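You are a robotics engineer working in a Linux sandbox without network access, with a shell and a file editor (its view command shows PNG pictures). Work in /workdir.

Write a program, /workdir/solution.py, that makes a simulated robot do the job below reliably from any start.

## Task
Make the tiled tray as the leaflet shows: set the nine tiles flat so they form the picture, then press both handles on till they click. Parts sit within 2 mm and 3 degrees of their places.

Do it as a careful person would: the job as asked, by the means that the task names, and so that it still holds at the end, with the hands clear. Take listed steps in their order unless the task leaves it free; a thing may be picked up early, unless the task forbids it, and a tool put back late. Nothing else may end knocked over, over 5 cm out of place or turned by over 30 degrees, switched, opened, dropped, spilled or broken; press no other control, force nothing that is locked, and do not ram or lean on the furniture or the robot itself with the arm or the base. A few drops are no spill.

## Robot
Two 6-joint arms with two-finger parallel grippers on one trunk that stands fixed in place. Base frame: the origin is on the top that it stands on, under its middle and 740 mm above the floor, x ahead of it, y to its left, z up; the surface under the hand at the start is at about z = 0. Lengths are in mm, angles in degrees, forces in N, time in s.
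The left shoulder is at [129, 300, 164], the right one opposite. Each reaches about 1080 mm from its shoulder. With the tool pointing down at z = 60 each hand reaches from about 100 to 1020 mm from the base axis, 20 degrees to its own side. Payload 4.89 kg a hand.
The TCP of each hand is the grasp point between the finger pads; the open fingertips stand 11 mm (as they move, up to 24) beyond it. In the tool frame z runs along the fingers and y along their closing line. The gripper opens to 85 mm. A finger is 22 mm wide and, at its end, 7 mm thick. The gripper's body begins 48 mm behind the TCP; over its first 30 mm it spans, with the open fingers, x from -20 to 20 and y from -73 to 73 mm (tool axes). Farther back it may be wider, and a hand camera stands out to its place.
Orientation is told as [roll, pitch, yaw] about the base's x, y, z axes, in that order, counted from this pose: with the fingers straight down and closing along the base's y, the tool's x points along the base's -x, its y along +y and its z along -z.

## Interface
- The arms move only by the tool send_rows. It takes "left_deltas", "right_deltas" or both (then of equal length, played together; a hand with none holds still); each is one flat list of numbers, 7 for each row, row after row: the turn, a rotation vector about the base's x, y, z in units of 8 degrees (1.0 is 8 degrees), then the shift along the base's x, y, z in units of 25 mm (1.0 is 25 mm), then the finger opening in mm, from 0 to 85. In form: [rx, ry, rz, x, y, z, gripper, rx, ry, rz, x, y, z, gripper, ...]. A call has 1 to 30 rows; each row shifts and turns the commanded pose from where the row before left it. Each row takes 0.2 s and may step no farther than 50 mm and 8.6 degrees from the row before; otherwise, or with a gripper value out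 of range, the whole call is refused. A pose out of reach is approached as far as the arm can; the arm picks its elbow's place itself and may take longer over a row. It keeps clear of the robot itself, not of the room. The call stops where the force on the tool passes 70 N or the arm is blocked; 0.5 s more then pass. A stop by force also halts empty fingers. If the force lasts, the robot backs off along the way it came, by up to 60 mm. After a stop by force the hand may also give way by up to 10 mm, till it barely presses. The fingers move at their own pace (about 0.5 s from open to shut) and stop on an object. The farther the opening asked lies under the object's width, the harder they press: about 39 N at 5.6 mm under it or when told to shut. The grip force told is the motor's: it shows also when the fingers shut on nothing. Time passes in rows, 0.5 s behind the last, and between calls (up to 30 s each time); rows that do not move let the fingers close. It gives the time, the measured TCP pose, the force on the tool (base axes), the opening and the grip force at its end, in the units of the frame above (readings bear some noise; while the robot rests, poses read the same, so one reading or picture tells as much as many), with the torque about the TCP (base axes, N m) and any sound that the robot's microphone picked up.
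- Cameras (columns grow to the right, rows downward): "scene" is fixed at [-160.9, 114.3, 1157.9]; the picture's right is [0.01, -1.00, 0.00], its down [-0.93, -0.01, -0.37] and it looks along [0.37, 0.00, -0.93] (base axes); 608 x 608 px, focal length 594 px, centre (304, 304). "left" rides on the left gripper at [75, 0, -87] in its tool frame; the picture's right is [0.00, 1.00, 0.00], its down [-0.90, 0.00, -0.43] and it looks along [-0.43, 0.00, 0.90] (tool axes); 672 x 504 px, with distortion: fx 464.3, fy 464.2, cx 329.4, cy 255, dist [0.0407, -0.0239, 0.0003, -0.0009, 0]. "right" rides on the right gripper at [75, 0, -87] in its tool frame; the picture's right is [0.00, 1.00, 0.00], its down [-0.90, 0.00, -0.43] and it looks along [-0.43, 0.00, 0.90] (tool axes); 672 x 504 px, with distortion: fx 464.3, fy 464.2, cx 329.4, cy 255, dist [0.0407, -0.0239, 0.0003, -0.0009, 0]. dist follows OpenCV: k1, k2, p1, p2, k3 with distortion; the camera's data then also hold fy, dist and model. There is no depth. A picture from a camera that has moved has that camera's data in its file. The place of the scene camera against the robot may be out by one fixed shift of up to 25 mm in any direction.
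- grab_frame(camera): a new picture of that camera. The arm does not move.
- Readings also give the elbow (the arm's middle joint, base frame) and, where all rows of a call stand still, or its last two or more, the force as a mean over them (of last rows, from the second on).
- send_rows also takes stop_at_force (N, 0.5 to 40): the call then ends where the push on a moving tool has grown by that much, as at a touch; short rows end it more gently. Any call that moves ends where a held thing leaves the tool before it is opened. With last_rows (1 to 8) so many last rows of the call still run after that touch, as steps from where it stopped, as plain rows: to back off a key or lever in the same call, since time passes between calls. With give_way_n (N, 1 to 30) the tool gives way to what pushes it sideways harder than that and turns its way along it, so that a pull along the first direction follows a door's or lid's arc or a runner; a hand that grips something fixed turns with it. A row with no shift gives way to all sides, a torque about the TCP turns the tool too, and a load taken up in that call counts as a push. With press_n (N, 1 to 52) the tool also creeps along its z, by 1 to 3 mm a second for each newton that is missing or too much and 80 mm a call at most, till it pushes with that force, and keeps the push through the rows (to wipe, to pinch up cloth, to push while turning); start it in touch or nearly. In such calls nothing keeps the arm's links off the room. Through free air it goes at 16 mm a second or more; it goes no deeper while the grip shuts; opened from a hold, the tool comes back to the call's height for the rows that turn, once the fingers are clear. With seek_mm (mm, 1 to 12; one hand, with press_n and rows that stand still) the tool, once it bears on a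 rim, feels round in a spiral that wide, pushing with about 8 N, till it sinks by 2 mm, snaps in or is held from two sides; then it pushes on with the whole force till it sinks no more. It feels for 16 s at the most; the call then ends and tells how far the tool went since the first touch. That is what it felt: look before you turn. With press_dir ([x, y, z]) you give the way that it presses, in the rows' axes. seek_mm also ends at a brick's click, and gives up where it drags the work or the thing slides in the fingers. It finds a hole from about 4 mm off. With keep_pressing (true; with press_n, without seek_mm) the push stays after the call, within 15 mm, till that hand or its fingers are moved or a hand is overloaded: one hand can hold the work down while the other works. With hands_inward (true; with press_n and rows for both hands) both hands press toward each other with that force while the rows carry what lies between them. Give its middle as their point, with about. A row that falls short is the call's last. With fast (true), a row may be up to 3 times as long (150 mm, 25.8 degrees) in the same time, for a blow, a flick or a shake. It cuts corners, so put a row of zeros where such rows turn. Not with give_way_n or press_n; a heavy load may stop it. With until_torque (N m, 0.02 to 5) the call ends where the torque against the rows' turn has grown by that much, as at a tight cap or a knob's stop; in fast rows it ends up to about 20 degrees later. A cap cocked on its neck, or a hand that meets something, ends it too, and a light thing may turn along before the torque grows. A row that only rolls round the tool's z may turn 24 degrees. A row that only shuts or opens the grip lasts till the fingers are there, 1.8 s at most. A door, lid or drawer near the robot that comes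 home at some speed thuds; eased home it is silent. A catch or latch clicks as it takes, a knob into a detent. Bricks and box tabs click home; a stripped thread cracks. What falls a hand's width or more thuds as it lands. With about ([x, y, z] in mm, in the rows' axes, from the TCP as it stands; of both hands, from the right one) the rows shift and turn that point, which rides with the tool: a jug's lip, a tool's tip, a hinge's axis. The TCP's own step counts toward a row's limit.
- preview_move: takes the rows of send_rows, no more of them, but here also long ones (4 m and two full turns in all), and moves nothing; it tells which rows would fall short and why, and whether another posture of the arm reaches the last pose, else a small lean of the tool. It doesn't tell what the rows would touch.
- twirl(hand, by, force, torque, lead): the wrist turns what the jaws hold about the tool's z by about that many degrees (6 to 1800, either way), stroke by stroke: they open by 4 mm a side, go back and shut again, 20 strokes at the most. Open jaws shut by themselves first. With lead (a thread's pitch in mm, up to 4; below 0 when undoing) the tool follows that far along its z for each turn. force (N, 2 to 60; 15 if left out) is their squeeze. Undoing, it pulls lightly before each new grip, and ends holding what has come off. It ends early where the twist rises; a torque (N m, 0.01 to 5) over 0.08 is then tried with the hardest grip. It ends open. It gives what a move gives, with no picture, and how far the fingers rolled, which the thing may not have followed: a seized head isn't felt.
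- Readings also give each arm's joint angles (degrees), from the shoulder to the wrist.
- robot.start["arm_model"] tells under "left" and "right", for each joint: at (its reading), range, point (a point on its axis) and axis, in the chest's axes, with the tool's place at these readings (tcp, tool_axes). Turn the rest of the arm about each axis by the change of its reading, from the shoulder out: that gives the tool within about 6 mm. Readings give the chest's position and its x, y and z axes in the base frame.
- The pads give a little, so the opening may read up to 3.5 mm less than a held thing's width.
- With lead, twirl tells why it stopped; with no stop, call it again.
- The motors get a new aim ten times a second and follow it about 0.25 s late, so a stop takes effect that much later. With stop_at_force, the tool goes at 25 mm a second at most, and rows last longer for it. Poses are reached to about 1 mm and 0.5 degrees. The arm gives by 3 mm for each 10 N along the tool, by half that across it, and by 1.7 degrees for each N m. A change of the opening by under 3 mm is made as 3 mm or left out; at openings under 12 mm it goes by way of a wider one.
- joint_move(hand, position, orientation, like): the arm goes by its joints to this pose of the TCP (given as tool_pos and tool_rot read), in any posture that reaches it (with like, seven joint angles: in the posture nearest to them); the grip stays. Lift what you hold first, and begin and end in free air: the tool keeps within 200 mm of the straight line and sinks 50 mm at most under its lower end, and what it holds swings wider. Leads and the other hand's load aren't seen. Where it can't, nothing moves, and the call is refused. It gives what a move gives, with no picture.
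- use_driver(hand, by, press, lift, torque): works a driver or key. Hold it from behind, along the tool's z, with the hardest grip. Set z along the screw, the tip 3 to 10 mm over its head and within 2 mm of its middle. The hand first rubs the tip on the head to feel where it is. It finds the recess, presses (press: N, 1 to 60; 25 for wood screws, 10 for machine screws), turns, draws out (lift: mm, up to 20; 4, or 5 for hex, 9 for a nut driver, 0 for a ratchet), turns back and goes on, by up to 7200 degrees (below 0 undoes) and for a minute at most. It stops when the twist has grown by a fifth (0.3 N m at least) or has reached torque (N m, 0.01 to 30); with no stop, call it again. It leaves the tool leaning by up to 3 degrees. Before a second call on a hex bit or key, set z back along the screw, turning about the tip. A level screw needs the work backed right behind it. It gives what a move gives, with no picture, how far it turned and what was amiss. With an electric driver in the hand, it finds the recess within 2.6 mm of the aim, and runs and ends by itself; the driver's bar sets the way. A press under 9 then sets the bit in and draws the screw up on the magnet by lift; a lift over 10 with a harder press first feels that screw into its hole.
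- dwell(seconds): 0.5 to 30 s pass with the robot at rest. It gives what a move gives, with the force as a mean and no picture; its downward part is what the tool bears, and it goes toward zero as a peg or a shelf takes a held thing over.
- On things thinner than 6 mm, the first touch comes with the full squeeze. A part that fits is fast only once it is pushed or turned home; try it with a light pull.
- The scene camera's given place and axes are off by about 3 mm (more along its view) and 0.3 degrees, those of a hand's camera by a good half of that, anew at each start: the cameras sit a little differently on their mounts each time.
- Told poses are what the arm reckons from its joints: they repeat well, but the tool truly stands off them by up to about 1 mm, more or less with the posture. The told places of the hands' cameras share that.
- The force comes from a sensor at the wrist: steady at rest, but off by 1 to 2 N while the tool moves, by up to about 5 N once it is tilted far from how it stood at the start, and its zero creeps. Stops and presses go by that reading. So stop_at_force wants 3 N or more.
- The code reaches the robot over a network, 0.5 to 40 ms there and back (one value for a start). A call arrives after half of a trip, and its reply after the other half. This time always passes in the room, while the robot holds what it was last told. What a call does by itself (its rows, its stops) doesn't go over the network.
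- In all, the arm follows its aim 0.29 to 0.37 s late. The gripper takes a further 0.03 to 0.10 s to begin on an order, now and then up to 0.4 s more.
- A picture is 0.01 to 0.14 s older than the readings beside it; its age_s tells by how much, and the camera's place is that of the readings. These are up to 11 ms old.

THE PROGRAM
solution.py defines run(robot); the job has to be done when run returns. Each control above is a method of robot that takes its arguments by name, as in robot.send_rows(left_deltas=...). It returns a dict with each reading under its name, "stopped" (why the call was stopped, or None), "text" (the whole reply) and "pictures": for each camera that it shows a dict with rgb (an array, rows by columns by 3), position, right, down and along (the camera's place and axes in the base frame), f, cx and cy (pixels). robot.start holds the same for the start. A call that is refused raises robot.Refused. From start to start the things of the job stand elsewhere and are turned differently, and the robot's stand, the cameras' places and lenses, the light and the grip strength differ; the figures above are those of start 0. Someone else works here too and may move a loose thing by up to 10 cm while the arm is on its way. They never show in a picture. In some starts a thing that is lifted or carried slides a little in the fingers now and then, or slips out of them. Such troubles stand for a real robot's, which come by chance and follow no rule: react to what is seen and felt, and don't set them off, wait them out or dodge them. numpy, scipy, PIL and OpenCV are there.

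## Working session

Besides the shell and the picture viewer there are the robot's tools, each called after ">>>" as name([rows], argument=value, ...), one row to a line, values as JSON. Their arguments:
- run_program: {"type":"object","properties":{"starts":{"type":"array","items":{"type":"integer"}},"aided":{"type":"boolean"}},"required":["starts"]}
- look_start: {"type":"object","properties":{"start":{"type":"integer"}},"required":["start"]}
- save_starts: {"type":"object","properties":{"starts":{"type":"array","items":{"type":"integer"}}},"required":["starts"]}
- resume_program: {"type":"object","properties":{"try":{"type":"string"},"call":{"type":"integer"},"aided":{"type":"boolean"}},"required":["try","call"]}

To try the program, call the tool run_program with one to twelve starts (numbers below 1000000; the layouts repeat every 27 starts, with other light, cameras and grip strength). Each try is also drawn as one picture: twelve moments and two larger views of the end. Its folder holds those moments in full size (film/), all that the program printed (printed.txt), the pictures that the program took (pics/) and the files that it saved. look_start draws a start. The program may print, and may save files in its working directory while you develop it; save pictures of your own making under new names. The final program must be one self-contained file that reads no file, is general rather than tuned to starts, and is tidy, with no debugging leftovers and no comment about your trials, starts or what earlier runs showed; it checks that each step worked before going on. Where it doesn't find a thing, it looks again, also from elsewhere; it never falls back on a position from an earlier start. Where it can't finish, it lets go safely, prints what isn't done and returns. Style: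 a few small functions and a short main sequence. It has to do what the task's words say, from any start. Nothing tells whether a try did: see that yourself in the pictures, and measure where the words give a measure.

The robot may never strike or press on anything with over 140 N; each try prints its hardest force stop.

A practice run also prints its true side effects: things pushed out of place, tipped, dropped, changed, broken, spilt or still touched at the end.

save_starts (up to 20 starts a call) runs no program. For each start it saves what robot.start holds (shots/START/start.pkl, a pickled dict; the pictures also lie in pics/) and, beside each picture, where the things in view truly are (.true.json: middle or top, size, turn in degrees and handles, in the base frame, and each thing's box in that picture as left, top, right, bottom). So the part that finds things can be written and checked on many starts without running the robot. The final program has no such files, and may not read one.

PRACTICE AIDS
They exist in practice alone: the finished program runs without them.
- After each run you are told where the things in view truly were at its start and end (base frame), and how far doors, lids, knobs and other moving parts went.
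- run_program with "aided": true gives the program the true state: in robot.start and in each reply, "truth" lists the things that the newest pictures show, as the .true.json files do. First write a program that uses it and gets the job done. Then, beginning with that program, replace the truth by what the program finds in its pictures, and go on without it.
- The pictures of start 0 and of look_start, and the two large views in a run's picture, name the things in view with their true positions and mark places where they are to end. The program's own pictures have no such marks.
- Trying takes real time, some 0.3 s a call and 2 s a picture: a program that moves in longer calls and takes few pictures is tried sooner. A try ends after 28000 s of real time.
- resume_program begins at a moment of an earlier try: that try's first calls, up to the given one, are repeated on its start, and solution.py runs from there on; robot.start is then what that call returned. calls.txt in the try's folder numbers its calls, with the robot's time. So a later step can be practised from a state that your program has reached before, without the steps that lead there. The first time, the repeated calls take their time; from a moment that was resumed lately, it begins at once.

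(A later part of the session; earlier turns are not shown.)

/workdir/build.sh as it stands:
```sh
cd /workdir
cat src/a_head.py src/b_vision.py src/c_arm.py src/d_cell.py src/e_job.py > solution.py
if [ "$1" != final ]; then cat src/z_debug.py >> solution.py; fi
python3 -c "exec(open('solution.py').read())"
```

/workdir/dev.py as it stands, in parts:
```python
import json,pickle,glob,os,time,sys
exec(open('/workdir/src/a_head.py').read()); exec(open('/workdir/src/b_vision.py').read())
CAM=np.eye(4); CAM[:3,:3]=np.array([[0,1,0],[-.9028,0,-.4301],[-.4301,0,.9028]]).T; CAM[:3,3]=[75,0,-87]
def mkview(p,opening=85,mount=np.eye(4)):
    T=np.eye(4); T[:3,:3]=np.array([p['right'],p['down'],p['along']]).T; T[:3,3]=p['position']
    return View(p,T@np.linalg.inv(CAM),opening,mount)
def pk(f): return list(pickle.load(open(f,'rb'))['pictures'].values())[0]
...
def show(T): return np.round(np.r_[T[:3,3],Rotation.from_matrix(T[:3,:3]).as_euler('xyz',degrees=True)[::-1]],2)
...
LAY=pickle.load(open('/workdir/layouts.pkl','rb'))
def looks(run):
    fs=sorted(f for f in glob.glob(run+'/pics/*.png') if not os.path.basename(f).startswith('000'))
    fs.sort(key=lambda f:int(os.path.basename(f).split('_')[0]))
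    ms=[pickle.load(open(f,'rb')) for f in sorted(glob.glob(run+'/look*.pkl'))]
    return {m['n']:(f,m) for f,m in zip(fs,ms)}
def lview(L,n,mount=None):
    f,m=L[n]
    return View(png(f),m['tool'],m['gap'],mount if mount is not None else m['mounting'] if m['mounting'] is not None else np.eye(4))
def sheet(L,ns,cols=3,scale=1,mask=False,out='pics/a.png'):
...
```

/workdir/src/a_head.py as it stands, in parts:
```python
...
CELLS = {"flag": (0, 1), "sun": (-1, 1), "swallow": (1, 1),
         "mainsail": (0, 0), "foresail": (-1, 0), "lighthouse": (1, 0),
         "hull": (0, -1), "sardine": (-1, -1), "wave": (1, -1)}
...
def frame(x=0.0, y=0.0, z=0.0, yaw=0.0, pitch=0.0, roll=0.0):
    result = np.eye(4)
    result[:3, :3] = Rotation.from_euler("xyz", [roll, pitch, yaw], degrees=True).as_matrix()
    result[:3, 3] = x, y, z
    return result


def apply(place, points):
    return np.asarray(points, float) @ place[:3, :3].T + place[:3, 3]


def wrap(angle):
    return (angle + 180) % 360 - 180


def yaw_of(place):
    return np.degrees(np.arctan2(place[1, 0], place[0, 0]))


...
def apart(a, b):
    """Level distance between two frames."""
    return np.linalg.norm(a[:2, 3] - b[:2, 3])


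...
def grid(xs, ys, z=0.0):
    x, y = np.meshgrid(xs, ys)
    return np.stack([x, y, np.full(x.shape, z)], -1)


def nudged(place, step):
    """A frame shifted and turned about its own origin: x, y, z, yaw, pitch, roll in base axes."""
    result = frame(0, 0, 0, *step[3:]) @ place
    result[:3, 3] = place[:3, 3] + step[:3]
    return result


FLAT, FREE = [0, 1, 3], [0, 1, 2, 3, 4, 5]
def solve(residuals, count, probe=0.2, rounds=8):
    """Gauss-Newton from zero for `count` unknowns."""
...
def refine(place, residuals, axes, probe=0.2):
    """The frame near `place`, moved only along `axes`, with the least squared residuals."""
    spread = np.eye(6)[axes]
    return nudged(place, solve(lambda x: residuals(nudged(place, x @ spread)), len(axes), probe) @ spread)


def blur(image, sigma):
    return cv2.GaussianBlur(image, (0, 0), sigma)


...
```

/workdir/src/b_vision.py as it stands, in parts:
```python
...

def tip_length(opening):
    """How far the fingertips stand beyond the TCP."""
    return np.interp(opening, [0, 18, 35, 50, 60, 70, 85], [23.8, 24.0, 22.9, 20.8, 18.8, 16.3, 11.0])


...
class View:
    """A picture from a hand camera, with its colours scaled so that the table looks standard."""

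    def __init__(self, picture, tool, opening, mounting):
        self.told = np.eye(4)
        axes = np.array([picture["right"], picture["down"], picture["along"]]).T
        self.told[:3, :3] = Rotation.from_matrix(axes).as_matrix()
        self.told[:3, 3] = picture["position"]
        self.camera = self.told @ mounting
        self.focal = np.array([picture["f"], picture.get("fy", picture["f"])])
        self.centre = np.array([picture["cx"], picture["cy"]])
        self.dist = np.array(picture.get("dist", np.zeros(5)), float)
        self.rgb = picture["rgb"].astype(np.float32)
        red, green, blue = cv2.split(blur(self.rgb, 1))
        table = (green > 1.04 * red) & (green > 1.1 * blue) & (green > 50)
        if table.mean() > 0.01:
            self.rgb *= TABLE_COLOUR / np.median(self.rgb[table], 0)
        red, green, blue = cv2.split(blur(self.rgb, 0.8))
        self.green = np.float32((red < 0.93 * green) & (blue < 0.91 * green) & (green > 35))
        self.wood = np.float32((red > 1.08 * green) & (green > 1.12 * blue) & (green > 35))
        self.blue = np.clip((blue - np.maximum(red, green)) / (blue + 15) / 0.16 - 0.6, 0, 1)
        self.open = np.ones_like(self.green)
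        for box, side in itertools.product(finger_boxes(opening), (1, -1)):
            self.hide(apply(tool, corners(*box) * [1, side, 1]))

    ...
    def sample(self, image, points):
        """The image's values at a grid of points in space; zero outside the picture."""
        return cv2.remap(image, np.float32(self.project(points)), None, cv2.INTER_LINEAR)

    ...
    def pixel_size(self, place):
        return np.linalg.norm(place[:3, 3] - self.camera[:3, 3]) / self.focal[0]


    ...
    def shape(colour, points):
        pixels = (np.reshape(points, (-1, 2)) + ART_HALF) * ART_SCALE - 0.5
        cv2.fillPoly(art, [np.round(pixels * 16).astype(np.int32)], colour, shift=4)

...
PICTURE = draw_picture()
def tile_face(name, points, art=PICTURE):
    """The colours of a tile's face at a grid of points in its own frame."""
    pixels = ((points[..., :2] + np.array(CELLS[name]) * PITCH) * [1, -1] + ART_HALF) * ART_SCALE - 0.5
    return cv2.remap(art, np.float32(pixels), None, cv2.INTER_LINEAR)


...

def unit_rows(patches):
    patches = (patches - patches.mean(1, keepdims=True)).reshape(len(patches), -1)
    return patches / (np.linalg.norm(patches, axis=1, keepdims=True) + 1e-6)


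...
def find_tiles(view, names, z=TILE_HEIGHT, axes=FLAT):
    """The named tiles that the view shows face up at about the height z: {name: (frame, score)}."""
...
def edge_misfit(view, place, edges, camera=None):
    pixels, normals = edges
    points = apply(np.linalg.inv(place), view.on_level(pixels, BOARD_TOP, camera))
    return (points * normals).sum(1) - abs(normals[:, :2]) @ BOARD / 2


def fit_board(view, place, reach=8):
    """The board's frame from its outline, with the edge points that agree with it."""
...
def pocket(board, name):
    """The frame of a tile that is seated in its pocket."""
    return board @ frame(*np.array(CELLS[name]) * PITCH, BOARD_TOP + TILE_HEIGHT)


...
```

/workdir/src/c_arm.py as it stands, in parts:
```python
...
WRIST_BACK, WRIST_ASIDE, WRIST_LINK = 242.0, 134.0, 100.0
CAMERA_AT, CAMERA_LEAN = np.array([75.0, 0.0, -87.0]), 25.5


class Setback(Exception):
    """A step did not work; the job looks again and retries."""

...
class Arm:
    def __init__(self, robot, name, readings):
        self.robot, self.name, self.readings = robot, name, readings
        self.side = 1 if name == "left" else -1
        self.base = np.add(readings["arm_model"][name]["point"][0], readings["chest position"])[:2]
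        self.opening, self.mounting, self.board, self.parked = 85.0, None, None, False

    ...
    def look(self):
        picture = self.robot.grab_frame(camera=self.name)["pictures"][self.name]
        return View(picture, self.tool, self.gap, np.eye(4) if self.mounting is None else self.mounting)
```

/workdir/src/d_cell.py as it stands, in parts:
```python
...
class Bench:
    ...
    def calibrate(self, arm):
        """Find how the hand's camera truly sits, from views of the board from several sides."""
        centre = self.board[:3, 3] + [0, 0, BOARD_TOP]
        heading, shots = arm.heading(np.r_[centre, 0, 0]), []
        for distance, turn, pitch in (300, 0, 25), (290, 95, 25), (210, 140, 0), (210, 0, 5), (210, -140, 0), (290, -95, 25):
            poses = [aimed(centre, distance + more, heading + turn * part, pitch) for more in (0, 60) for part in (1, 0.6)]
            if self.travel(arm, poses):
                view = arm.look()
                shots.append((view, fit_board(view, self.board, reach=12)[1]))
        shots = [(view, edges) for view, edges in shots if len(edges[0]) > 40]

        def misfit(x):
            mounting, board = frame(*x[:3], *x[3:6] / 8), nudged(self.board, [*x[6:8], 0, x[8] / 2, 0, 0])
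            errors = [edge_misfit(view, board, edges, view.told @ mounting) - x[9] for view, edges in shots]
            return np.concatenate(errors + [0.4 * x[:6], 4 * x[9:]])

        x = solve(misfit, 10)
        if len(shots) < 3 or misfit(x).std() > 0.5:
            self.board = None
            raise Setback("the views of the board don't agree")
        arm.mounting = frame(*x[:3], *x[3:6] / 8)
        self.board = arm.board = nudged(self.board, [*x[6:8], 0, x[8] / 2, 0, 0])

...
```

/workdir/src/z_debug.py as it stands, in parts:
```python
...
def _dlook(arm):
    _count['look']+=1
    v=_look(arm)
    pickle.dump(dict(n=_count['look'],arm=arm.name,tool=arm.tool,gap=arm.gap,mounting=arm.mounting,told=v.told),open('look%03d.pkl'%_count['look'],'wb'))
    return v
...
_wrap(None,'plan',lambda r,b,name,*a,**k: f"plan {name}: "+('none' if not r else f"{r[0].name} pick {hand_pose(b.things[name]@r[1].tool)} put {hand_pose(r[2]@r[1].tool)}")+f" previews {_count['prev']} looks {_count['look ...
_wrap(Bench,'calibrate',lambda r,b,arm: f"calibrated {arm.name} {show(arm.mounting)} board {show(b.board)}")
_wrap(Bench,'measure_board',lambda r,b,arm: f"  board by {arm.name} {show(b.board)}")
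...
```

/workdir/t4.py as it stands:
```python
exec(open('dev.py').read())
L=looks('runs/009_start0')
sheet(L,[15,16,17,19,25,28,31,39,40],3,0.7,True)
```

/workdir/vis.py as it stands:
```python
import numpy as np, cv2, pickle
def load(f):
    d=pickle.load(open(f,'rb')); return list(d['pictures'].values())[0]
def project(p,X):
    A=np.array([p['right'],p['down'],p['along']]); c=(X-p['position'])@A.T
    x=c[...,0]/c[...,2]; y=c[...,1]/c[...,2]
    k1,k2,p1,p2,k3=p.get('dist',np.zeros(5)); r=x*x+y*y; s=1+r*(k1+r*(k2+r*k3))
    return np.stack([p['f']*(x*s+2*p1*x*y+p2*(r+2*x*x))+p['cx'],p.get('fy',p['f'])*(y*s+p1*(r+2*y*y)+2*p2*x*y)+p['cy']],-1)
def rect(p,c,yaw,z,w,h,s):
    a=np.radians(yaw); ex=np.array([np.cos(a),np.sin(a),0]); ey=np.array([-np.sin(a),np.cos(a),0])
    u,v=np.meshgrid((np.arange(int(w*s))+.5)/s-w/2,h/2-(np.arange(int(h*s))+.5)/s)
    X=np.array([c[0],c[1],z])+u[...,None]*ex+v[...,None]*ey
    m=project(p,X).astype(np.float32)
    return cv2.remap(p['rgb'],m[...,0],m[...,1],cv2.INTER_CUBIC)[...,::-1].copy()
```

View /workdir/pics/a.png

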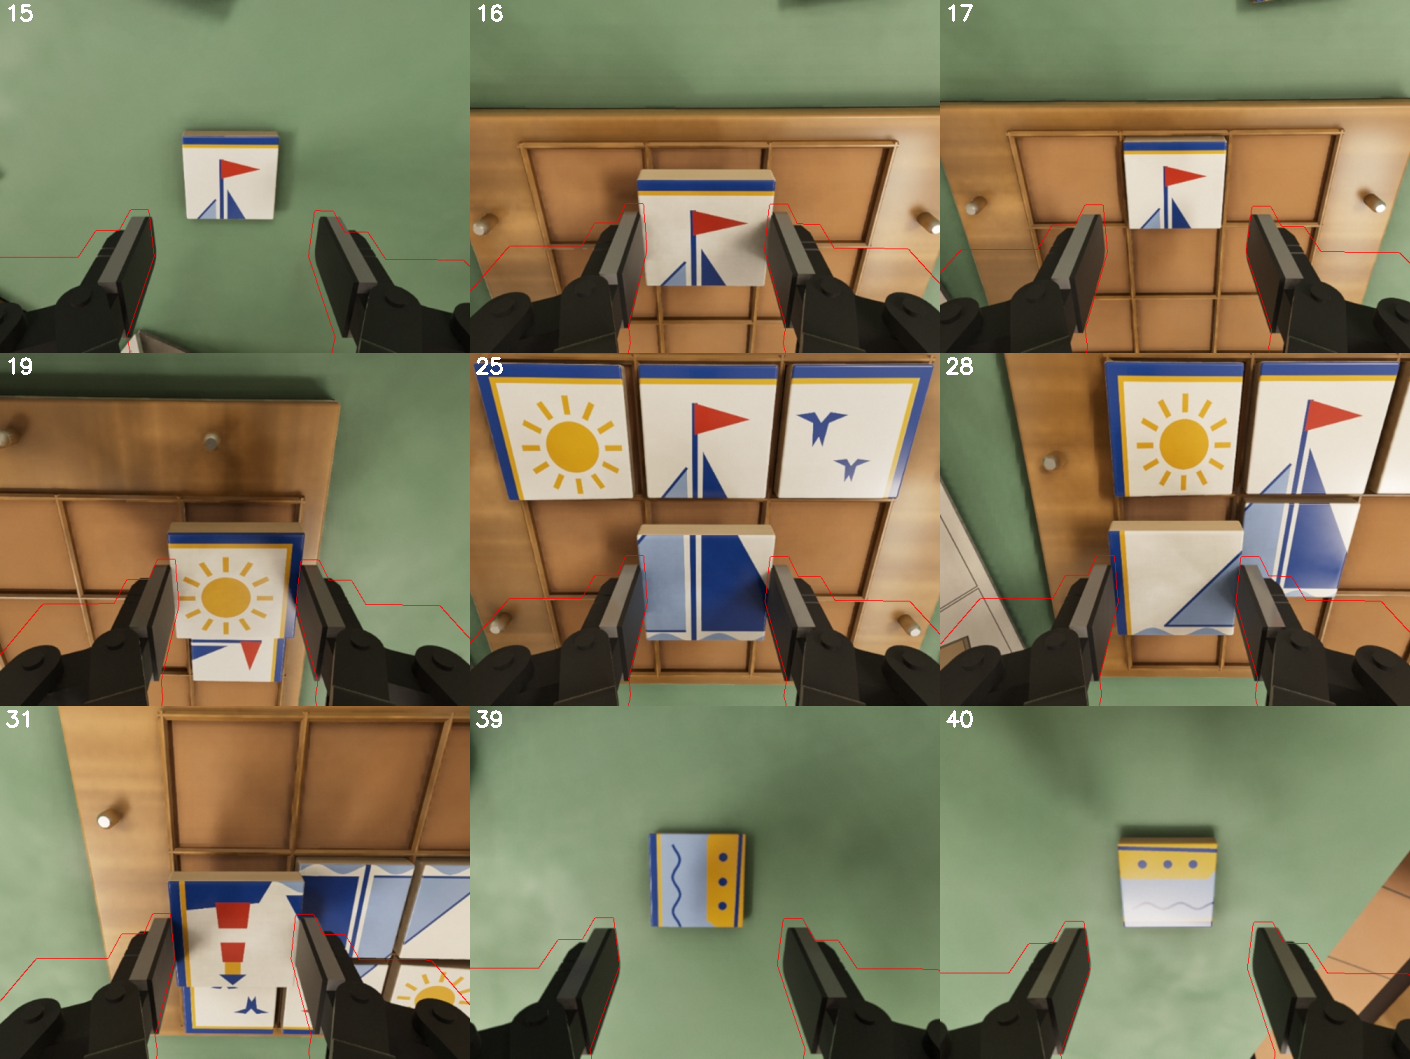

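```bash
cd /workdir && cat > t5.py <<'E'
exec(open('dev.py').read())
FD=np.diag([-1.,1,-1,1])
for s in list(range(0,14))+[27,28,40,57,70]:
    st=pickle.load(open(f'shots/{s}/start.pkl','rb'))
    out=[]
    for a in 'left','right':
        p=st['pictures'][a]
        T=np.eye(4); T[:3,:3]=np.array([p['right'],p['down'],p['along']]).T; T[:3,3]=p['position']
        tool=frame(*st[a+'_tool_pos'],*st[a+'_tool_rot'][::-1])@FD
        out.append(show(np.linalg.inv(CAM)@np.linalg.inv(tool)@T)); out.append(round(p['f'],1))
    print(s,*out)
print(st['pictures']['left'].keys()); print(st.keys())
E
python3 t5.py
cat > t6.py <<'E'
exec(open('dev.py').read())
a=cv2.imread('art.png'); print(a.shape, PICTURE.shape)
E
python3 t6.py; cat asm.py
```

```text
0 [ 1.5   0.45  0.22 -0.09 -0.05 -0.12] 464.3 [-0.2   0.77  0.7  -0.07 -0.08 -0.06] 464.3
1 [ 1.2   0.03 -0.54 -0.05  0.12  0.09] 464.3 [ 0.4   0.92  0.52 -0.01  0.13  0.13] 464.3
2 [ 0.8  -0.68 -0.43 -0.03  0.02 -0.09] 464.3 [ 1.1   0.18  0.31  0.01  0.04 -0.08] 464.3
3 [ 1.01  0.71  0.26 -0.   -0.01 -0.04] 464.3 [-0.47  0.41  0.53  0.01  0.04  0.01] 464.3
4 [ 0.4   1.62  0.55  0.01 -0.04  0.13] 464.3 [-0.8   0.28  0.35  0.05 -0.07  0.1 ] 464.3
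5 [-1.3  -0.5  -0.35 -0.07 -0.08 -0.08] 464.3 [ 0.07 -1.21 -0.25 -0.12 -0.05 -0.06] 464.3
6 [ 0.1  -0.95 -0.79 -0.01  0.01 -0.04] 464.3 [ 0.63 -0.31 -0.04  0.02  0.01 -0.1 ] 464.3
7 [-1.43  0.32  0.04  0.03 -0.01 -0.03] 464.3 [-0.45 -0.71  0.1   0.1  -0.02 -0.04] 464.3
8 [-0.3   0.58  0.17 -0.01  0.06 -0.  ] 464.3 [-0.85 -0.07  0.04 -0.02  0.12  0.02] 464.3
9 [ 1.3  -1.04 -0.83 -0.   -0.02 -0.02] 464.3 [ 0.4   0.18  0.31  0.02 -0.02 -0.  ] 464.3
10 [-1.05  0.21 -0.09  0.01 -0.02 -0.02] 464.3 [-0.3  -1.03 -0.16  0.06 -0.02 -0.03] 464.3
11 [ 0.8   0.94  0.12  0.08 -0.04 -0.05] 464.3 [-0.83  0.69  0.07  0.07  0.01  0.02] 464.3
12 [ 0.65 -1.27 -0.82 -0.02 -0.07 -0.01] 464.3 [ 1.    0.24  0.08  0.06 -0.02 -0.02] 464.3
13 [-0.45  0.45  0.22  0.04  0.07 -0.04] 464.3 [-0.8  -0.18  0.14 -0.05  0.06 -0.03] 464.3
27 [ 0.82  0.58 -0.06 -0.01  0.12 -0.01] 464.3 [-0.5   0.76  0.03  0.06  0.08  0.04] 464.3
28 [-0.7   0.01 -0.36 -0.06 -0.05 -0.03] 464.3 [-0.44 -0.94 -0.12 -0.03 -0.11 -0.06] 464.3
40 [-0.83 -1.11 -0.57 -0.02 -0.03  0.05] 464.3 [ 0.75 -0.7  -0.04 -0.01 -0.06  0.07] 464.3
57 [-1.    0.27 -0.09 -0.06 -0.08  0.06] 464.3 [-0.03 -0.9  -0.43 -0.06 -0.07  0.04] 464.3
70 [ 0.03 -1.04 -0.83  0.01 -0.07  0.06] 464.3 [ 0.57 -0.4   0.14 -0.06 -0.05  0.05] 464.3
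dict_keys(['position', 'right', 'down', 'along', 'f', 'cx', 'cy', 'fy', 'dist', 'model', 'age_s', 'rgb'])
dict_keys(['stopped', 'text', 't', 'left_tool_pos', 'left_tool_rot', 'left_force', 'left_wrist_torque', 'left_finger_gap', 'left_grip_force', 'left_joint angles', 'left_elbow', 'right_tool_pos', 'right_tool_rot', 'right_force', 'right_wrist_torque', 'right_finger_gap', 'right_grip_force', 'right_joint angles', 'right_elbow', 'chest position', 'chest axes', 'pictures', 'arm_model'])
(1200, 1200, 3) (1360, 1360, 3)
from vis import *
import json
P='runs/005_start0/'
T={t['name']:t for t in json.load(open('shots/0/pics/000_scene.true.json'))['things']}
ims=[]
for n in 'sun flag swallow foresail mainsail lighthouse sardine hull wave'.split():
    t=T[n+' tile']; im=rect(load(P+n+'.pkl'),t['centre'],t['yaw'],10,64,64,8)
    f=cv2.GaussianBlur(im.astype(np.float32),(0,0),1.0)
    b,g,r=f[...,0],f[...,1],f[...,2]
    m=((g-np.maximum(r,b))<0.02*g)&(f.max(2)>70)
    m=cv2.morphologyEx(m.astype(np.uint8),cv2.MORPH_OPEN,np.ones((5,5)))
    c=max(cv2.findContours(m,cv2.RETR_EXTERNAL,cv2.CHAIN_APPROX_NONE)[0],key=len)[:,0].astype(float)
    (cx,cy),_,_=cv2.minAreaRect(c.astype(np.float32))
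    d=c-[cx,cy]; L=[]
    for ax,s in [(1,-1),(0,1),(1,1),(0,-1)]:
        q=c[(s*d[:,ax]>185)&(abs(d[:,1-ax])<180)]
        vx,vy,x0,y0=cv2.fitLine(q.astype(np.float32),cv2.DIST_HUBER,0.5,.01,.01).ravel()
        nrm=np.array([-vy,vx]); nrm*=np.sign(nrm[ax])*s
        L.append(np.r_[nrm,-nrm@[x0,y0]-0.5])
    Q=np.array([np.cross(L[i-1],L[i]) for i in range(4)]); Q=Q[:,:2]/Q[:,2:]
    print(n,np.round(np.linalg.norm(Q-np.roll(Q,1,0),axis=1)/8,2))
    H=cv2.getPerspectiveTransform(Q.astype(np.float32),np.float32([[0,0],[400,0],[400,400],[0,400]])-.5)
    ims.append(cv2.warpPerspective(im,H,(400,400)))
A=np.vstack([np.hstack(ims[i:i+3]) for i in (0,3,6)])
cv2.imwrite('art.png',A)
B=A.copy()
for k in range(0,150,10):
    cv2.line(B,(k*8,0),(k*8,1200),(0,160,0),1); cv2.line(B,(0,k*8),(1200,k*8),(0,160,0),1)
cv2.imwrite('pics/a.png',B)
```

```bash
cd /workdir && cat > t6.py <<'E'
exec(open('dev.py').read())
a=cv2.imread('art.png')
s=(np.arange(400)+.5)/8-25
pts=grid(s,-s)
names='sun flag swallow foresail mainsail lighthouse sardine hull wave'.split()
ims=[tile_face(n,pts) for n in names]
M=np.vstack([np.hstack(ims[i:i+3]) for i in (0,3,6)])[...,::-1]
e=np.zeros(M.shape[:2],bool)
for c in range(3): e|=cv2.Canny(np.uint8(np.ascontiguousarray(M[...,c])),20,50)>0
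b=a.copy(); b[e]=(0,255,0)
cv2.imwrite('pics/a.png',b)
E
python3 t6.py
```

```text
(no output)
```

View /workdir/pics/a.png

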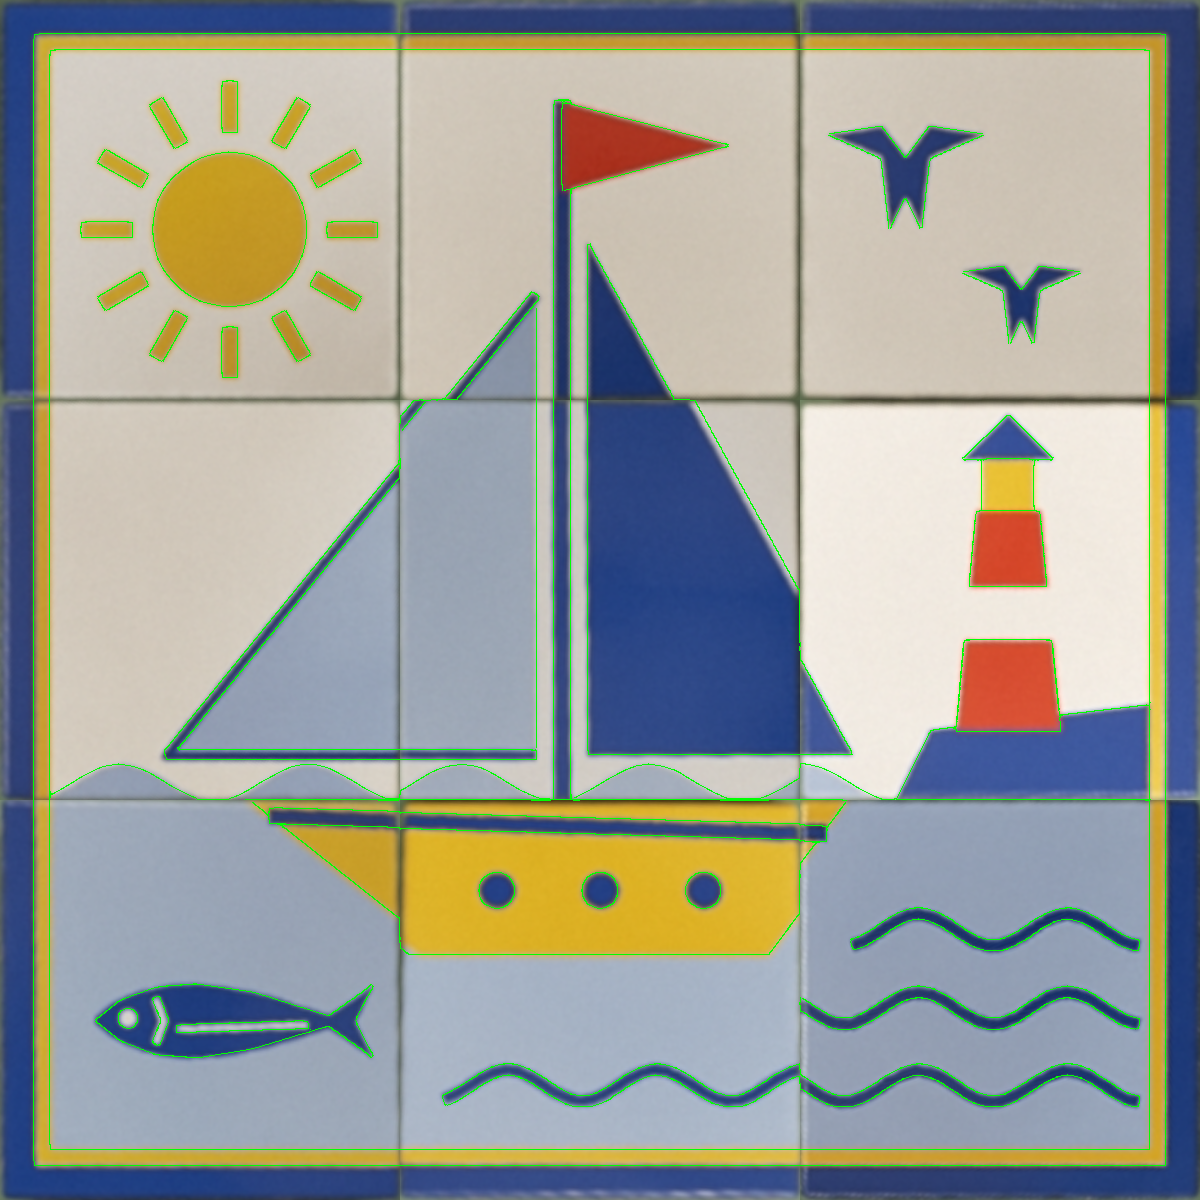

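```bash
cd /workdir && python3 - <<'E'
import re
p='src/b_vision.py'; s=open(p).read()
old=s[s.index('    def __init__(self, picture, tool, opening, mounting):'):s.index('        self.focal = ')]
new='''    def __init__(self, picture, tool, opening, mounting):
        self.tool, self.camera = tool, tool @ mounting
'''
s=s.replace(old,new)
s=s.replace('''def tip_length(opening):''','''CAMERA_AT, CAMERA_LEAN = np.array([75.0, 0.0, -87.0]), 25.5
MOUNTING = frame(*CAMERA_AT, pitch=-CAMERA_LEAN) @ frame(yaw=90)


def tip_length(opening):''')
open(p,'w').write(s)
p='src/c_arm.py'; s=open(p).read()
s=s.replace('CAMERA_AT, CAMERA_LEAN = np.array([75.0, 0.0, -87.0]), 25.5\n','')
s=s.replace("np.eye(4) if self.mounting is None else self.mounting","MOUNTING if self.mounting is None else self.mounting")
open(p,'w').write(s)
p='src/d_cell.py'; s=open(p).read()
s=s.replace("mounting, board = frame(*x[:3], *x[3:6] / 8),","mounting, board = MOUNTING @ frame(*x[:3], *x[3:6] / 8),")
s=s.replace("view.told @ mounting","view.tool @ mounting").replace("arm.mounting = frame(*x[:3]","arm.mounting = MOUNTING @ frame(*x[:3]")
open(p,'w').write(s)
p='src/z_debug.py'; s=open(p).read()
s=s.replace(",told=v.told","").replace("{show(arm.mounting)}","{show(np.linalg.inv(MOUNTING)@arm.mounting)}")
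open(p,'w').write(s)
p='dev.py'; s=open(p).read()
s=s.replace("return View(p,T@np.linalg.inv(CAM),opening,mount)","return View(p,T@np.linalg.inv(CAM),opening,CAM@mount)").replace("else np.eye(4))","else MOUNTING)")
open(p,'w').write(s)
E
cat > t7.py <<'E'
exec(open('dev.py').read())
print(MOUNTING-CAM)
L=looks('runs/009_start0')
def calib(ns,board):
    mount=MOUNTING
    for it in range(2):
        shots=[]
        for n in ns:
            v=lview(L,n,mount); shots.append((v,fit_board(v,board,12 if it==0 else 3)[1]))
        def misfit(x):
            m,b=MOUNTING@frame(*x[:3],*x[3:6]/8),nudged(board,[*x[6:8],0,x[8]/2,0,0])
            return np.concatenate([edge_misfit(v,b,e,v.tool@m)-x[9] for v,e in shots]+[0.4*x[:6],4*x[9:]])
        x=solve(misfit,10); mount=MOUNTING@frame(*x[:3],*x[3:6]/8); board=nudged(board,[*x[6:8],0,x[8]/2,0,0])
        print(x,misfit(x).std(),show(board),[len(e[0]) for v,e in shots])
    return mount,board
ml,bl=calib(range(9,15),frame(341,-23,0,180)); mr,br=calib(range(33,39),bl)
pickle.dump((ml,bl,mr,br),open('cal9.pkl','wb'))
E
python3 t7.py
```

```text
[[ 0.  0. -0.  0.]
 [ 0.  0.  0.  0.]
 [ 0. -0. -0.  0.]
 [ 0.  0.  0.  0.]]
[-1.64  0.47 -3.8  -0.26 -0.81 -0.01 -4.45 -0.46 -2.11  0.08] 2.9091535146204164 [336.55 -23.46   0.   178.94   0.     0.  ] [211, 214, 117, 95, 107, 187]
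[-1.56  0.67 -3.36 -1.35 -0.93  0.2  -0.03 -0.02  0.28 -0.08] 0.2238565312475219 [336.52 -23.48   0.   179.08   0.     0.  ] [260, 259, 197, 186, 149, 258]
[-0.48 -0.09 -0.07 -0.5   0.5   2.22  0.21  0.03 -0.1  -0.04] 0.20868714515877615 [336.73 -23.45   0.   179.03   0.     0.  ] [258, 259, 147, 187, 188, 257]
[-0.47 -0.09 -0.07 -0.48  0.5   2.23  0.   -0.   -0.01 -0.04] 0.14722550107683066 [336.73 -23.45   0.   179.03   0.     0.  ] [260, 259, 148, 189, 190, 259]
```

```bash
cd /workdir && cat > t8.py <<'E'
exec(open('dev.py').read())
L=looks('runs/009_start0')
ml,bl,mr,br=pickle.load(open('cal9.pkl','rb'))
old_fit=fit_tile
FACE_GRID=grid(np.arange(-24, 24.1, 0.5),np.arange(-24, 24.1, 0.5))
def detail(colours, seen, size, floor=EPS if 'EPS' in globals() else 6):
    """The pattern in a patch without its lighting: fine minus coarse blur, scaled by its local strength."""
    def mean(image, sigma):
        return blur(image * seen[..., None], sigma) / (blur(seen, sigma)[..., None] + 1e-3)
    band = mean(colours, size) - mean(colours, size * K2)
    strength = np.sqrt(blur((band * band).mean(2) * seen, size * K3) / (blur(seen, size * K3) + 1e-3) + floor ** 2)
    return (band * (seen / strength)[..., None])[::2, ::2].ravel()
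K2,K3=2.0,3.0
def fit_tile(view, name, place, axes):
    face = blur(tile_face(name, FACE_GRID), max(0.3, 1.6 * view.pixel_size(place)))
    for size, free in (4, FLAT), (1.2, axes):
        seen = np.float32(view.sample(view.open, apply(place, FACE_GRID)) > 0.99)
        if seen.mean() < 0.6:
            return place, 0.0
        model = detail(face, seen, size)
        def pattern(at):
            return detail(view.sample(view.rgb, apply(at, FACE_GRID)), seen, size)
        place = refine(place, lambda at: pattern(at) - model, free)
    found = pattern(place)
    return place, float(found @ model / (np.linalg.norm(found) * np.linalg.norm(model) + 1e-6))
T={t['name'].split()[0]:t for t in json.load(open('shots/0/pics/000_scene.true.json'))['things']}
names='flag sun swallow mainsail foresail lighthouse'.split()
for f in old_fit,fit_tile:
  t0=time.time()
  for i,n in enumerate(names):
    k=15+3*i
    v=lview(L,k,ml); tr=frame(*T[n]['centre'][:2],10,T[n]['yaw'])
    a,s=f(v,n,nudged(tr,[2,-2,0,3,0,0]),FLAT); b,s2=f(v,n,a,FREE)
    print(n,'table',show(np.linalg.inv(tr)@a)[[0,1,3]],round(s,3),show(np.linalg.inv(a)@b),round(s2,3))
    v=lview(L,k+1,ml); 
    h=[15.7,16.2,16.3,15.6,18.2,17.7][i]; yw=[89.86,180,0,90,90.3,-90][i]
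    held=frame(0,0,h,yw,0,180); pr=v.tool@np.linalg.inv(held)
    a,s=f(v,n,pr,FLAT); b,s2=f(v,n,a,FREE)
    print('     hand ',show(np.linalg.inv(a)@v.tool)[[0,1,3]],round(s,3),show(np.linalg.inv(a)@b),round(s2,3))
    v=lview(L,k+2,ml); pr=pocket(bl,n)
    a,s=f(v,n,pr,FLAT); b,s2=f(v,n,a,FREE)
    print('     seat ',show(np.linalg.inv(pr)@a)[[0,1,3]],round(s,3),show(np.linalg.inv(pr)@b),round(s2,3))
  v=lview(L,40,mr); a,s=f(v,'hull',frame(280,-600,10,-67.39),FLAT); print('glare',show(a),s)
  print(time.time()-t0)
E
python3 t8.py
```

```text
flag table [ 0.04 -0.72  0.06] 0.991 [-0.04 -0.45 -0.83  0.15 -0.66 -1.61] 0.992
     hand  [ 0.11  0.42 89.64] 0.941 [-0.18 -4.73 -6.96  0.45 -1.68 -6.16] 0.95
     seat  [ 0.03 -0.82 -0.03] 0.99 [ 0.01 -1.92 -2.2  -0.08 -0.01 -2.49] 0.991
sun table [ 1.37 -0.34  0.45] 0.987 [-0.55 -0.03  1.26 -0.17 -0.17 -0.78] 0.989
     hand  [ -0.62   0.01 179.73] 0.928 [ 0.15  0.   -0.11 -0.01 -1.09  0.06] 0.93
     seat  [ 0.27  0.14 -0.29] 0.941 [-1.09  0.05  3.06 -0.48  4.91 -0.55] 0.97
swallow table [-0.22 -0.15 -0.06] 0.99 [-0.18  0.03 -0.32  0.04  1.07 -0.36] 0.99
     hand  [1.62 0.06 0.01] 0.963 [-0.03  0.01  0.07  0.06  0.83 -0.27] 0.964
     seat  [0.05 0.13 0.04] 0.991 [0.07 0.12 0.14 0.02 0.89 0.01] 0.992
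mainsail table [-0.04 -1.2  -0.49] 0.991 [-0.01 -0.36 -0.63 -0.   -0.1   0.07] 0.992
     hand  [ 0.01  1.38 89.82] 0.971 [-0.05 -0.67 -1.94  0.12 -0.25 -3.68] 0.971
     seat  [-0.33 -0.08 -0.06] 0.988 [-0.27 -0.04  1.43 -0.19  0.19  4.  ] 0.989
foresail table [-0.24 -0.96  0.19] 0.985 [-0.22 -1.39 -1.91 -0.01  0.46  1.22] 0.986
     hand  [ 0.    0.96 90.14] 0.877 [ -1.42 -10.58  -9.81   0.31   1.91   5.04] 0.902
     seat  [ 0.29 -0.13 -0.13] 0.979 [ 0.48  1.44  2.23 -0.02 -0.71 -0.28] 0.979
lighthouse table [ 0.12  0.43 -0.3 ] 0.994 [-0.06 -0.41  0.96  0.01 -0.12  0.27] 0.995
     hand  [  0.09   0.33 -90.06] 0.952 [-0.04 -0.57  0.82  0.07  0.58  0.78] 0.956
     seat  [0.04 0.59 0.22] 0.98 [-0.14 -0.53  2.29 -0.11 -3.73  0.55] 0.991
glare [ 278.85 -598.94   10.    -67.54    0.      0.  ] 0.8463998781176438
1.7841477394104004
flag table [ 0.05 -0.72  0.05] 0.982 [-0.04 -0.51 -1.05  0.02 -0.14 -1.39] 0.985
     hand  [ 0.01  0.42 89.85] 0.96 [-0.02 -0.23 -0.26  0.06 -0.31 -0.81] 0.965
     seat  [ 0.03 -0.83 -0.04] 0.979 [ 0.01 -1.57 -1.48 -0.16  0.18 -1.74] 0.984
sun table [ 1.39 -0.36  0.51] 0.965 [-0.6  -0.02  1.28 -0.13  0.01 -0.48] 0.977
     hand  [ -0.62  -0.1  179.91] 0.933 [-0.68 -0.04  1.03 -0.14 -0.06 -0.42] 0.951
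     seat  [ 0.49  0.14 -0.24] 0.825 [-0.9   0.02  2.64 -0.23  4.69 -0.35] 0.976
swallow table [-0.22 -0.19 -0.09] 0.968 [-0.24  0.05 -0.47  0.05  1.01 -0.27] 0.972
     hand  [1.6  0.04 0.06] 0.957 [ 0.27 -0.03  0.47  0.03  0.42 -0.16] 0.967
     seat  [0.03 0.14 0.1 ] 0.975 [ 0.49  0.05  0.98 -0.   -0.21  0.36] 0.977
mainsail table [-0.04 -1.2  -0.46] 0.977 [-0.03 -0.51 -1.16  0.04 -0.04 -0.81] 0.981
     hand  [ 0.03  1.43 89.91] 0.972 [-0.   -0.02 -0.15  0.08 -0.2  -0.43] 0.973
     seat  [-0.35 -0.09 -0.1 ] 0.98 [-0.34 -0.58 -0.73 -0.11  0.03  0.19] 0.984
foresail table [-0.24 -0.96  0.22] 0.979 [-0.12 -0.73 -1.06  0.03  0.07  0.44] 0.979
     hand  [-0.04  0.91 89.77] 0.95 [-0.13 -0.87 -0.61 -0.    0.37  1.09] 0.958
     seat  [ 0.28 -0.16  0.  ] 0.977 [ 0.27 -0.14  0.12  0.03  0.02  0.34] 0.977
lighthouse table [ 0.12  0.43 -0.25] 0.969 [-0.06 -0.36  0.83 -0.   -0.13 -0.05] 0.975
     hand  [  0.03   0.36 -90.1 ] 0.937 [-0.08 -0.69  1.03  0.06  0.08  0.32] 0.96
     seat  [0.05 0.53 0.2 ] 0.904 [-0.17 -0.49  2.16 -0.08 -3.69  0.41] 0.974
glare [ 278.75 -598.99   10.    -67.55    0.      0.  ] 0.8019698262214661
2.833425760269165
```

```bash
cd /workdir && python3 - <<'E'
p='src/b_vision.py'; s=open(p).read()
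a=s.index('def fit_tile(view, name, place, axes):'); b=s.index('def unit_rows(patches):')
s=s[:a]+'''FACE_GRID = grid(np.arange(-24, 24.1, 0.5), np.arange(-24, 24.1, 0.5))


def pattern(colours, seen, size):
    """A patch without its shadows and gloss: fine less coarse blur, scaled by its local strength."""
    def mean(image, sigma):
        return np.atleast_3d(blur(image * seen[..., None], sigma)) / (blur(seen, sigma)[..., None] + 1e-3)

    band = mean(colours, size) - mean(colours, 2 * size)
    strength = np.sqrt(mean((band * band).mean(2, keepdims=True), 3 * size) + FLOOR ** 2)
    return (band * seen[..., None] / strength)[::2, ::2].ravel()


FLOOR = 4


def fit_tile(view, name, place, axes):
    """Lay the tile's face over the picture.  Gives its frame and a score of up to 1."""
    face = blur(tile_face(name, FACE_GRID), max(0.3, 1.6 * view.pixel_size(place)))
    for size, free in (4, FLAT), (1.5, axes):
        seen = np.float32(view.sample(view.open, apply(place, FACE_GRID)) > 0.99)
        if seen.mean() < 0.6:
            return place, 0.0

        def shown(at):
            return pattern(view.sample(view.rgb, apply(at, FACE_GRID)), seen, size)

        model = pattern(face, seen, size)
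        place = refine(place, lambda at: shown(at) - model, free)
    found = shown(place)
    return place, float(found @ model / (np.linalg.norm(found) * np.linalg.norm(model) + 1e-6))


'''+s[b:]
open(p,'w').write(s)
E
cat t1.py; python3 -c "
exec(open('dev.py').read())
print(LAY[0] if 0 in LAY else LAY)"; nproc
```

```text
exec(open('dev.py').read())
P='runs/005_start0/'
T={t['name']:t for t in LAY[0]}
for n in CELLS:
    v=mkview(pk(P+n+'.pkl')); t0=time.time()
    f=find_tiles(v,CELLS); t1=time.time()-t0
    print(n,T[n+' tile']['centre'],T[n+' tile']['yaw'],[(k,show(a),round(s,3)) for k,(a,s) in f.items()],'%.2f'%t1)
    a,s=fit_tile(v,n,f[n][0],FREE); print('    free',show(a),round(s,3))
for n in ['hA','hB','hC','hD','hE']:
    v=mkview(pk(P+n+'.pkl')); t0=time.time()
    f=find_handles(v); print(n,[(show(a),round(s,3)) for a,s in f],time.time()-t0)
    a,s=fit_handle(v,f[0][0],FREE,(1.2,.5)); print('   free',show(a),s)
for n in ['bA','bB','bC','bD','bE']:
    v=mkview(pk(P+n+'.pkl')); t0=time.time()
    a,e=fit_board(v,frame(337,-23,0,179)); r=edge_misfit(v,a,e)
    print(n,show(a),len(r),[ (round(r[(e[1]==k).all(1)].mean(),2),round(r[(e[1]==k).all(1)].std(),2)) for k in np.unique(e[1],axis=0)],time.time()-t0)
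v=mkview(pk(P+'bA.pkl')); L=MAP_POINTS+[0,0,14]; t0=time.time()
print(show(find_board(v.sample(v.wood,L),v.sample(v.green,L))),time.time()-t0)
ims=[]
for n in ['bA','hD']:
    v=mkview(pk(P+n+'.pkl')); ims.append(np.uint8(np.clip(v.rgb[...,::-1]*(.6+.4*v.open[...,None])+(1-v.open[...,None])*[0,0,90],0,255)))
cv2.imwrite('pics/a.png',np.hstack(ims))
[{'name': 'oak board', 'centre': [337.0, -23.0, 12.0], 'size': [244.0, 188.0, 24.0], 'yaw': 179.0, 'tilt': 0, 'foot_top_z': [0.0, 24.0], 'box': [183, -4, 451, 121]}, {'name': 'sun tile', 'centre': [260.0, -336.0, 5.0], 'size': [50.0, 50.0, 10.0], 'yaw': -121.0, 'tilt': 0, 'foot_top_z': [0.0, 10.0]}, {'name': 'flag tile', 'centre': [441.0, 246.0, 5.0], 'size': [50.0, 50.0, 10.0], 'yaw': 43.0, 'tilt': 0, 'foot_top_z': [0.0, 10.0], 'box': [621, 48, 674, 139]}, {'name': 'swallow tile', 'centre': [313.0, 134.0, 5.0], 'size': [50.0, 50.0, 10.0], 'yaw': 76.0, 'tilt': 0, 'foot_top_z': [0.0, 10.0]}, {'name': 'foresail tile', 'centre': [122.0, -108.0, 5.0], 'size': [50.0, 50.0, 10.0], 'yaw': 29.0, 'tilt': 0, 'foot_top_z': [0.0, 10.0]}, {'name': 'mainsail tile', 'centre': [147.0, 169.0, 5.0], 'size': [50.0, 50.0, 10.0], 'yaw': 3.0, 'tilt': 0, 'foot_top_z': [0.0, 10.0]}, {'name': 'lighthouse tile', 'centre': [157.0, 70.0, 5.0], 'size': [50.0, 50.0, 10.0], 'yaw': -75.0, 'tilt': 0, 'foot_top_z': [0.0, 10.0]}, {'name': 'sardine tile', 'centre': [277.0, -188.0, 5.0], 'size': [50.0, 50.0, 10.0], 'yaw': 95.0, 'tilt': 0, 'foot_top_z': [0.0, 10.0]}, {'name': 'hull tile', 'centre': [264.0, -478.0, 5.0], 'size': [50.0, 50.0, 10.0], 'yaw': -86.0, 'tilt': 0, 'foot_top_z': [0.0, 10.0]}, {'name': 'wave tile', 'centre': [267.0, 440.0, 5.0], 'size': [50.0, 50.0, 10.0], 'yaw': -18.0, 'tilt': 0, 'foot_top_z': [0.0, 10.0]}, {'name': 'tray handle', 'centre':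 [322.0, 303.0, 8.0], 'size': [18.0, 108.0, 42.0], 'yaw': -66.0, 'tilt': 94, 'foot_top_z': [-2.0, 19.0]}, {'name': 'tray handle', 'centre': [172.0, -326.0, 8.0], 'size': [18.0, 108.0, 42.0], 'yaw': -1.0, 'tilt': 94, 'foot_top_z': [-2.0, 19.0]}, {'name': 'leaflet', 'centre': [605.0, -83.0, 133.0], 'size': [420.0, 193.0, 265.0], 'yaw': -81.0, 'tilt': 0, 'foot_top_z': [0.0, 265.0], 'box': [-17, 138, 575, 516]}, {'name': 'grout box', 'centre': [692.0, 457.0, 85.0], 'size': [120.0, 70.0, 170.0], 'yaw': -86.0, 'tilt': 0, 'foot_top_z': [0.0, 170.0]}, {'name': 'door plate box', 'centre': [667.0, 934.0, 90.0], 'size': [140.0, 90.0, 40.0], 'yaw': -100.0, 'tilt': 0, 'foot_top_z': [70.0, 110.0]}]
2
```

```bash
cd /workdir && cat > t9.py <<'E'
exec(open('dev.py').read())
TILE_SCORE=0.45
tr_s,fa_s,miss=[],[],[]
t0=time.time()
def check(v,T,tag):
    f=find_tiles(v,CELLS)
    for n in CELLS:
        t=T[n]; tr=frame(*t['centre'][:2],10,t['yaw'])
        vis=v.sample(v.open,apply(tr,FACE_GRID)).mean()
        if n in f:
            a,s=f[n]
            if apart(a,tr)<8 and abs(wrap(yaw_of(a)-t['yaw']))<6: tr_s.append((round(s,2),tag,n,round(vis,2)))
            else: fa_s.append((round(s,2),tag,n,show(a)[[0,1,3]].round()))
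        elif vis>0.97: miss.append((tag,n,round(fit_tile(v,n,tr,FLAT)[1],2)))
for s in range(0,54):
    st=pickle.load(open(f'shots/{s}/start.pkl','rb'))
    T={t['name'].split()[0]:t for t in LAY[s%27]}
    if len([n for n in CELLS if n in T])<9: continue
    for a in 'left','right': check(mkview(st['pictures'][a]),T,(s,a))
L=looks('runs/009_start0'); T={t['name'].split()[0]:t for t in LAY[0]}
for n in range(1,16): check(lview(L,n),T,n)
print(len(tr_s),sorted(tr_s,key=lambda x:x[0])[:25]); print(len(fa_s),*sorted(fa_s,key=lambda x:-x[0])[:25],sep='\n'); print(miss); print(time.time()-t0)
ml,bl,mr,br=pickle.load(open('cal9.pkl','rb'))
for FLOOR in 2,3,4,6:
    v=lview(L,40,mr); a,s=fit_tile(v,'hull',frame(280,-600,10,-67.39),FLAT); print('glare',FLOOR,show(a),s)
E
python3 t9.py
```

```text
58 [(0.57, 3, 'lighthouse', np.float32(1.0)), (0.82, (48, 'right'), 'hull', np.float32(0.94)), (0.85, (48, 'right'), 'sardine', np.float32(1.0)), (0.88, (50, 'right'), 'mainsail', np.float32(0.93)), (0.88, (51, 'left'), 'lighthouse', np.float32(1.0)), (0.88, 1, 'hull', np.float32(1.0)), (0.88, 4, 'foresail', np.float32(1.0)), (0.88, 6, 'swallow', np.float32(1.0)), (0.88, 8, 'swallow', np.float32(1.0)), (0.89, (4, 'left'), 'swallow', np.float32(0.97)), (0.89, (9, 'right'), 'mainsail', np.float32(0.93)), (0.89, (14, 'left'), 'flag', np.float32(0.9)), (0.89, (25, 'right'), 'swallow', np.float32(1.0)), (0.89, 2, 'hull', np.float32(1.0)), (0.89, 2, 'sardine', np.float32(1.0)), (0.89, 3, 'sardine', np.float32(1.0)), (0.89, 4, 'sardine', np.float32(1.0)), (0.89, 5, 'flag', np.float32(1.0)), (0.89, 7, 'sardine', np.float32(0.99)), (0.89, 8, 'mainsail', np.float32(1.0)), (0.9, (51, 'right'), 'lighthouse', np.float32(1.0)), (0.9, 2, 'sun', np.float32(1.0)), (0.9, 3, 'swallow', np.float32(1.0)),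 (0.9, 5, 'wave', np.float32(1.0)), (0.9, 6, 'flag', np.float32(1.0))]
2
(0.68, (21, 'right'), 'sun', array([ 433., -348.,  114.]))
(0.47, (7, 'right'), 'foresail', array([608.,  92., 167.]))
[(15, 'flag', 0.17)]
111.2964699268341
glare 2 [ 278.74 -599.02   10.    -67.62    0.      0.  ] 0.8742324709892273
glare 3 [ 278.73 -599.01   10.    -67.62    0.      0.  ] 0.86050945520401
glare 4 [ 278.73 -599.01   10.    -67.6     0.      0.  ] 0.8463751077651978
glare 6 [ 278.74 -598.99   10.    -67.62    0.      0.  ] 0.8231168985366821
```

```bash
cd /workdir && cat > t10.py <<'E'
exec(open('dev.py').read())
L=looks('runs/009_start0'); T={t['name'].split()[0]:t for t in LAY[0]}
src=open('src/b_vision.py').read()
a=src.index('def fit_tile('); b=src.index('def unit_rows')
for k in 1.0,1.6,2.2,2.8,3.5:
    exec(src[a:b].replace('1.6 * view',f'{k} * view'))
    r=[]
    for n,name in (1,'hull'),(4,'foresail'),(6,'swallow'),(2,'sardine'),(5,'flag'),(8,'mainsail'),(3,'lighthouse'),(15,'flag'),(18,'sun'):
        t=T[name]; r.append(fit_tile(lview(L,n),name,frame(*t['centre'][:2],10,t['yaw']),FLAT)[1])
    print(k,np.round(r,2))
st=pickle.load(open('shots/21/start.pkl','rb'))
cv2.imwrite('pics/a.png',np.hstack([cv2.imread(L[3][0]),st['pictures']['right']['rgb'][...,::-1]]))
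print([t for t in LAY[21] if 'sun' in t['name']])
print(L[15][1])
E
python3 t10.py
```

```text
1.0 [0.85 0.85 0.86 0.85 0.89 0.88 0.55 0.17 0.02]
1.6 [0.88 0.88 0.88 0.89 0.89 0.89 0.57 0.17 0.02]
2.2 [0.9  0.88 0.87 0.9  0.86 0.88 0.58 0.17 0.02]
2.8 [0.88 0.85 0.83 0.88 0.79 0.83 0.57 0.17 0.02]
3.5 [0.84 0.79 0.78 0.84 0.71 0.74 0.55 0.17 0.02]
[{'name': 'sun tile', 'centre': [439.0, -342.0, 5.0], 'size': [50.0, 50.0, 10.0], 'yaw': -66.0, 'tilt': 0, 'foot_top_z': [0.0, 10.0]}]
{'n': 15, 'arm': 'left', 'tool': array([[ -0.68,   0.73,  -0.  , 442.3 ],
       [  0.73,   0.68,  -0.  , 248.5 ],
       [ -0.  ,  -0.  ,  -1.  ,  79.9 ],
       [  0.  ,   0.  ,   0.  ,   1.  ]]), 'gap': 64.4, 'mounting': array([[ 1.  ,  0.  , -0.  , -1.75],
       [-0.  ,  1.  , -0.  ,  0.8 ],
       [ 0.  ,  0.  ,  1.  , -3.68],
       [ 0.  ,  0.  ,  0.  ,  1.  ]]), 'told': array([[  0.73,   0.62,   0.29, 391.7 ],
       [  0.68,  -0.66,  -0.32, 305.1 ],
       [ -0.  ,   0.43,  -0.9 , 166.9 ],
       [  0.  ,   0.  ,   0.  ,   1.  ]])}
```

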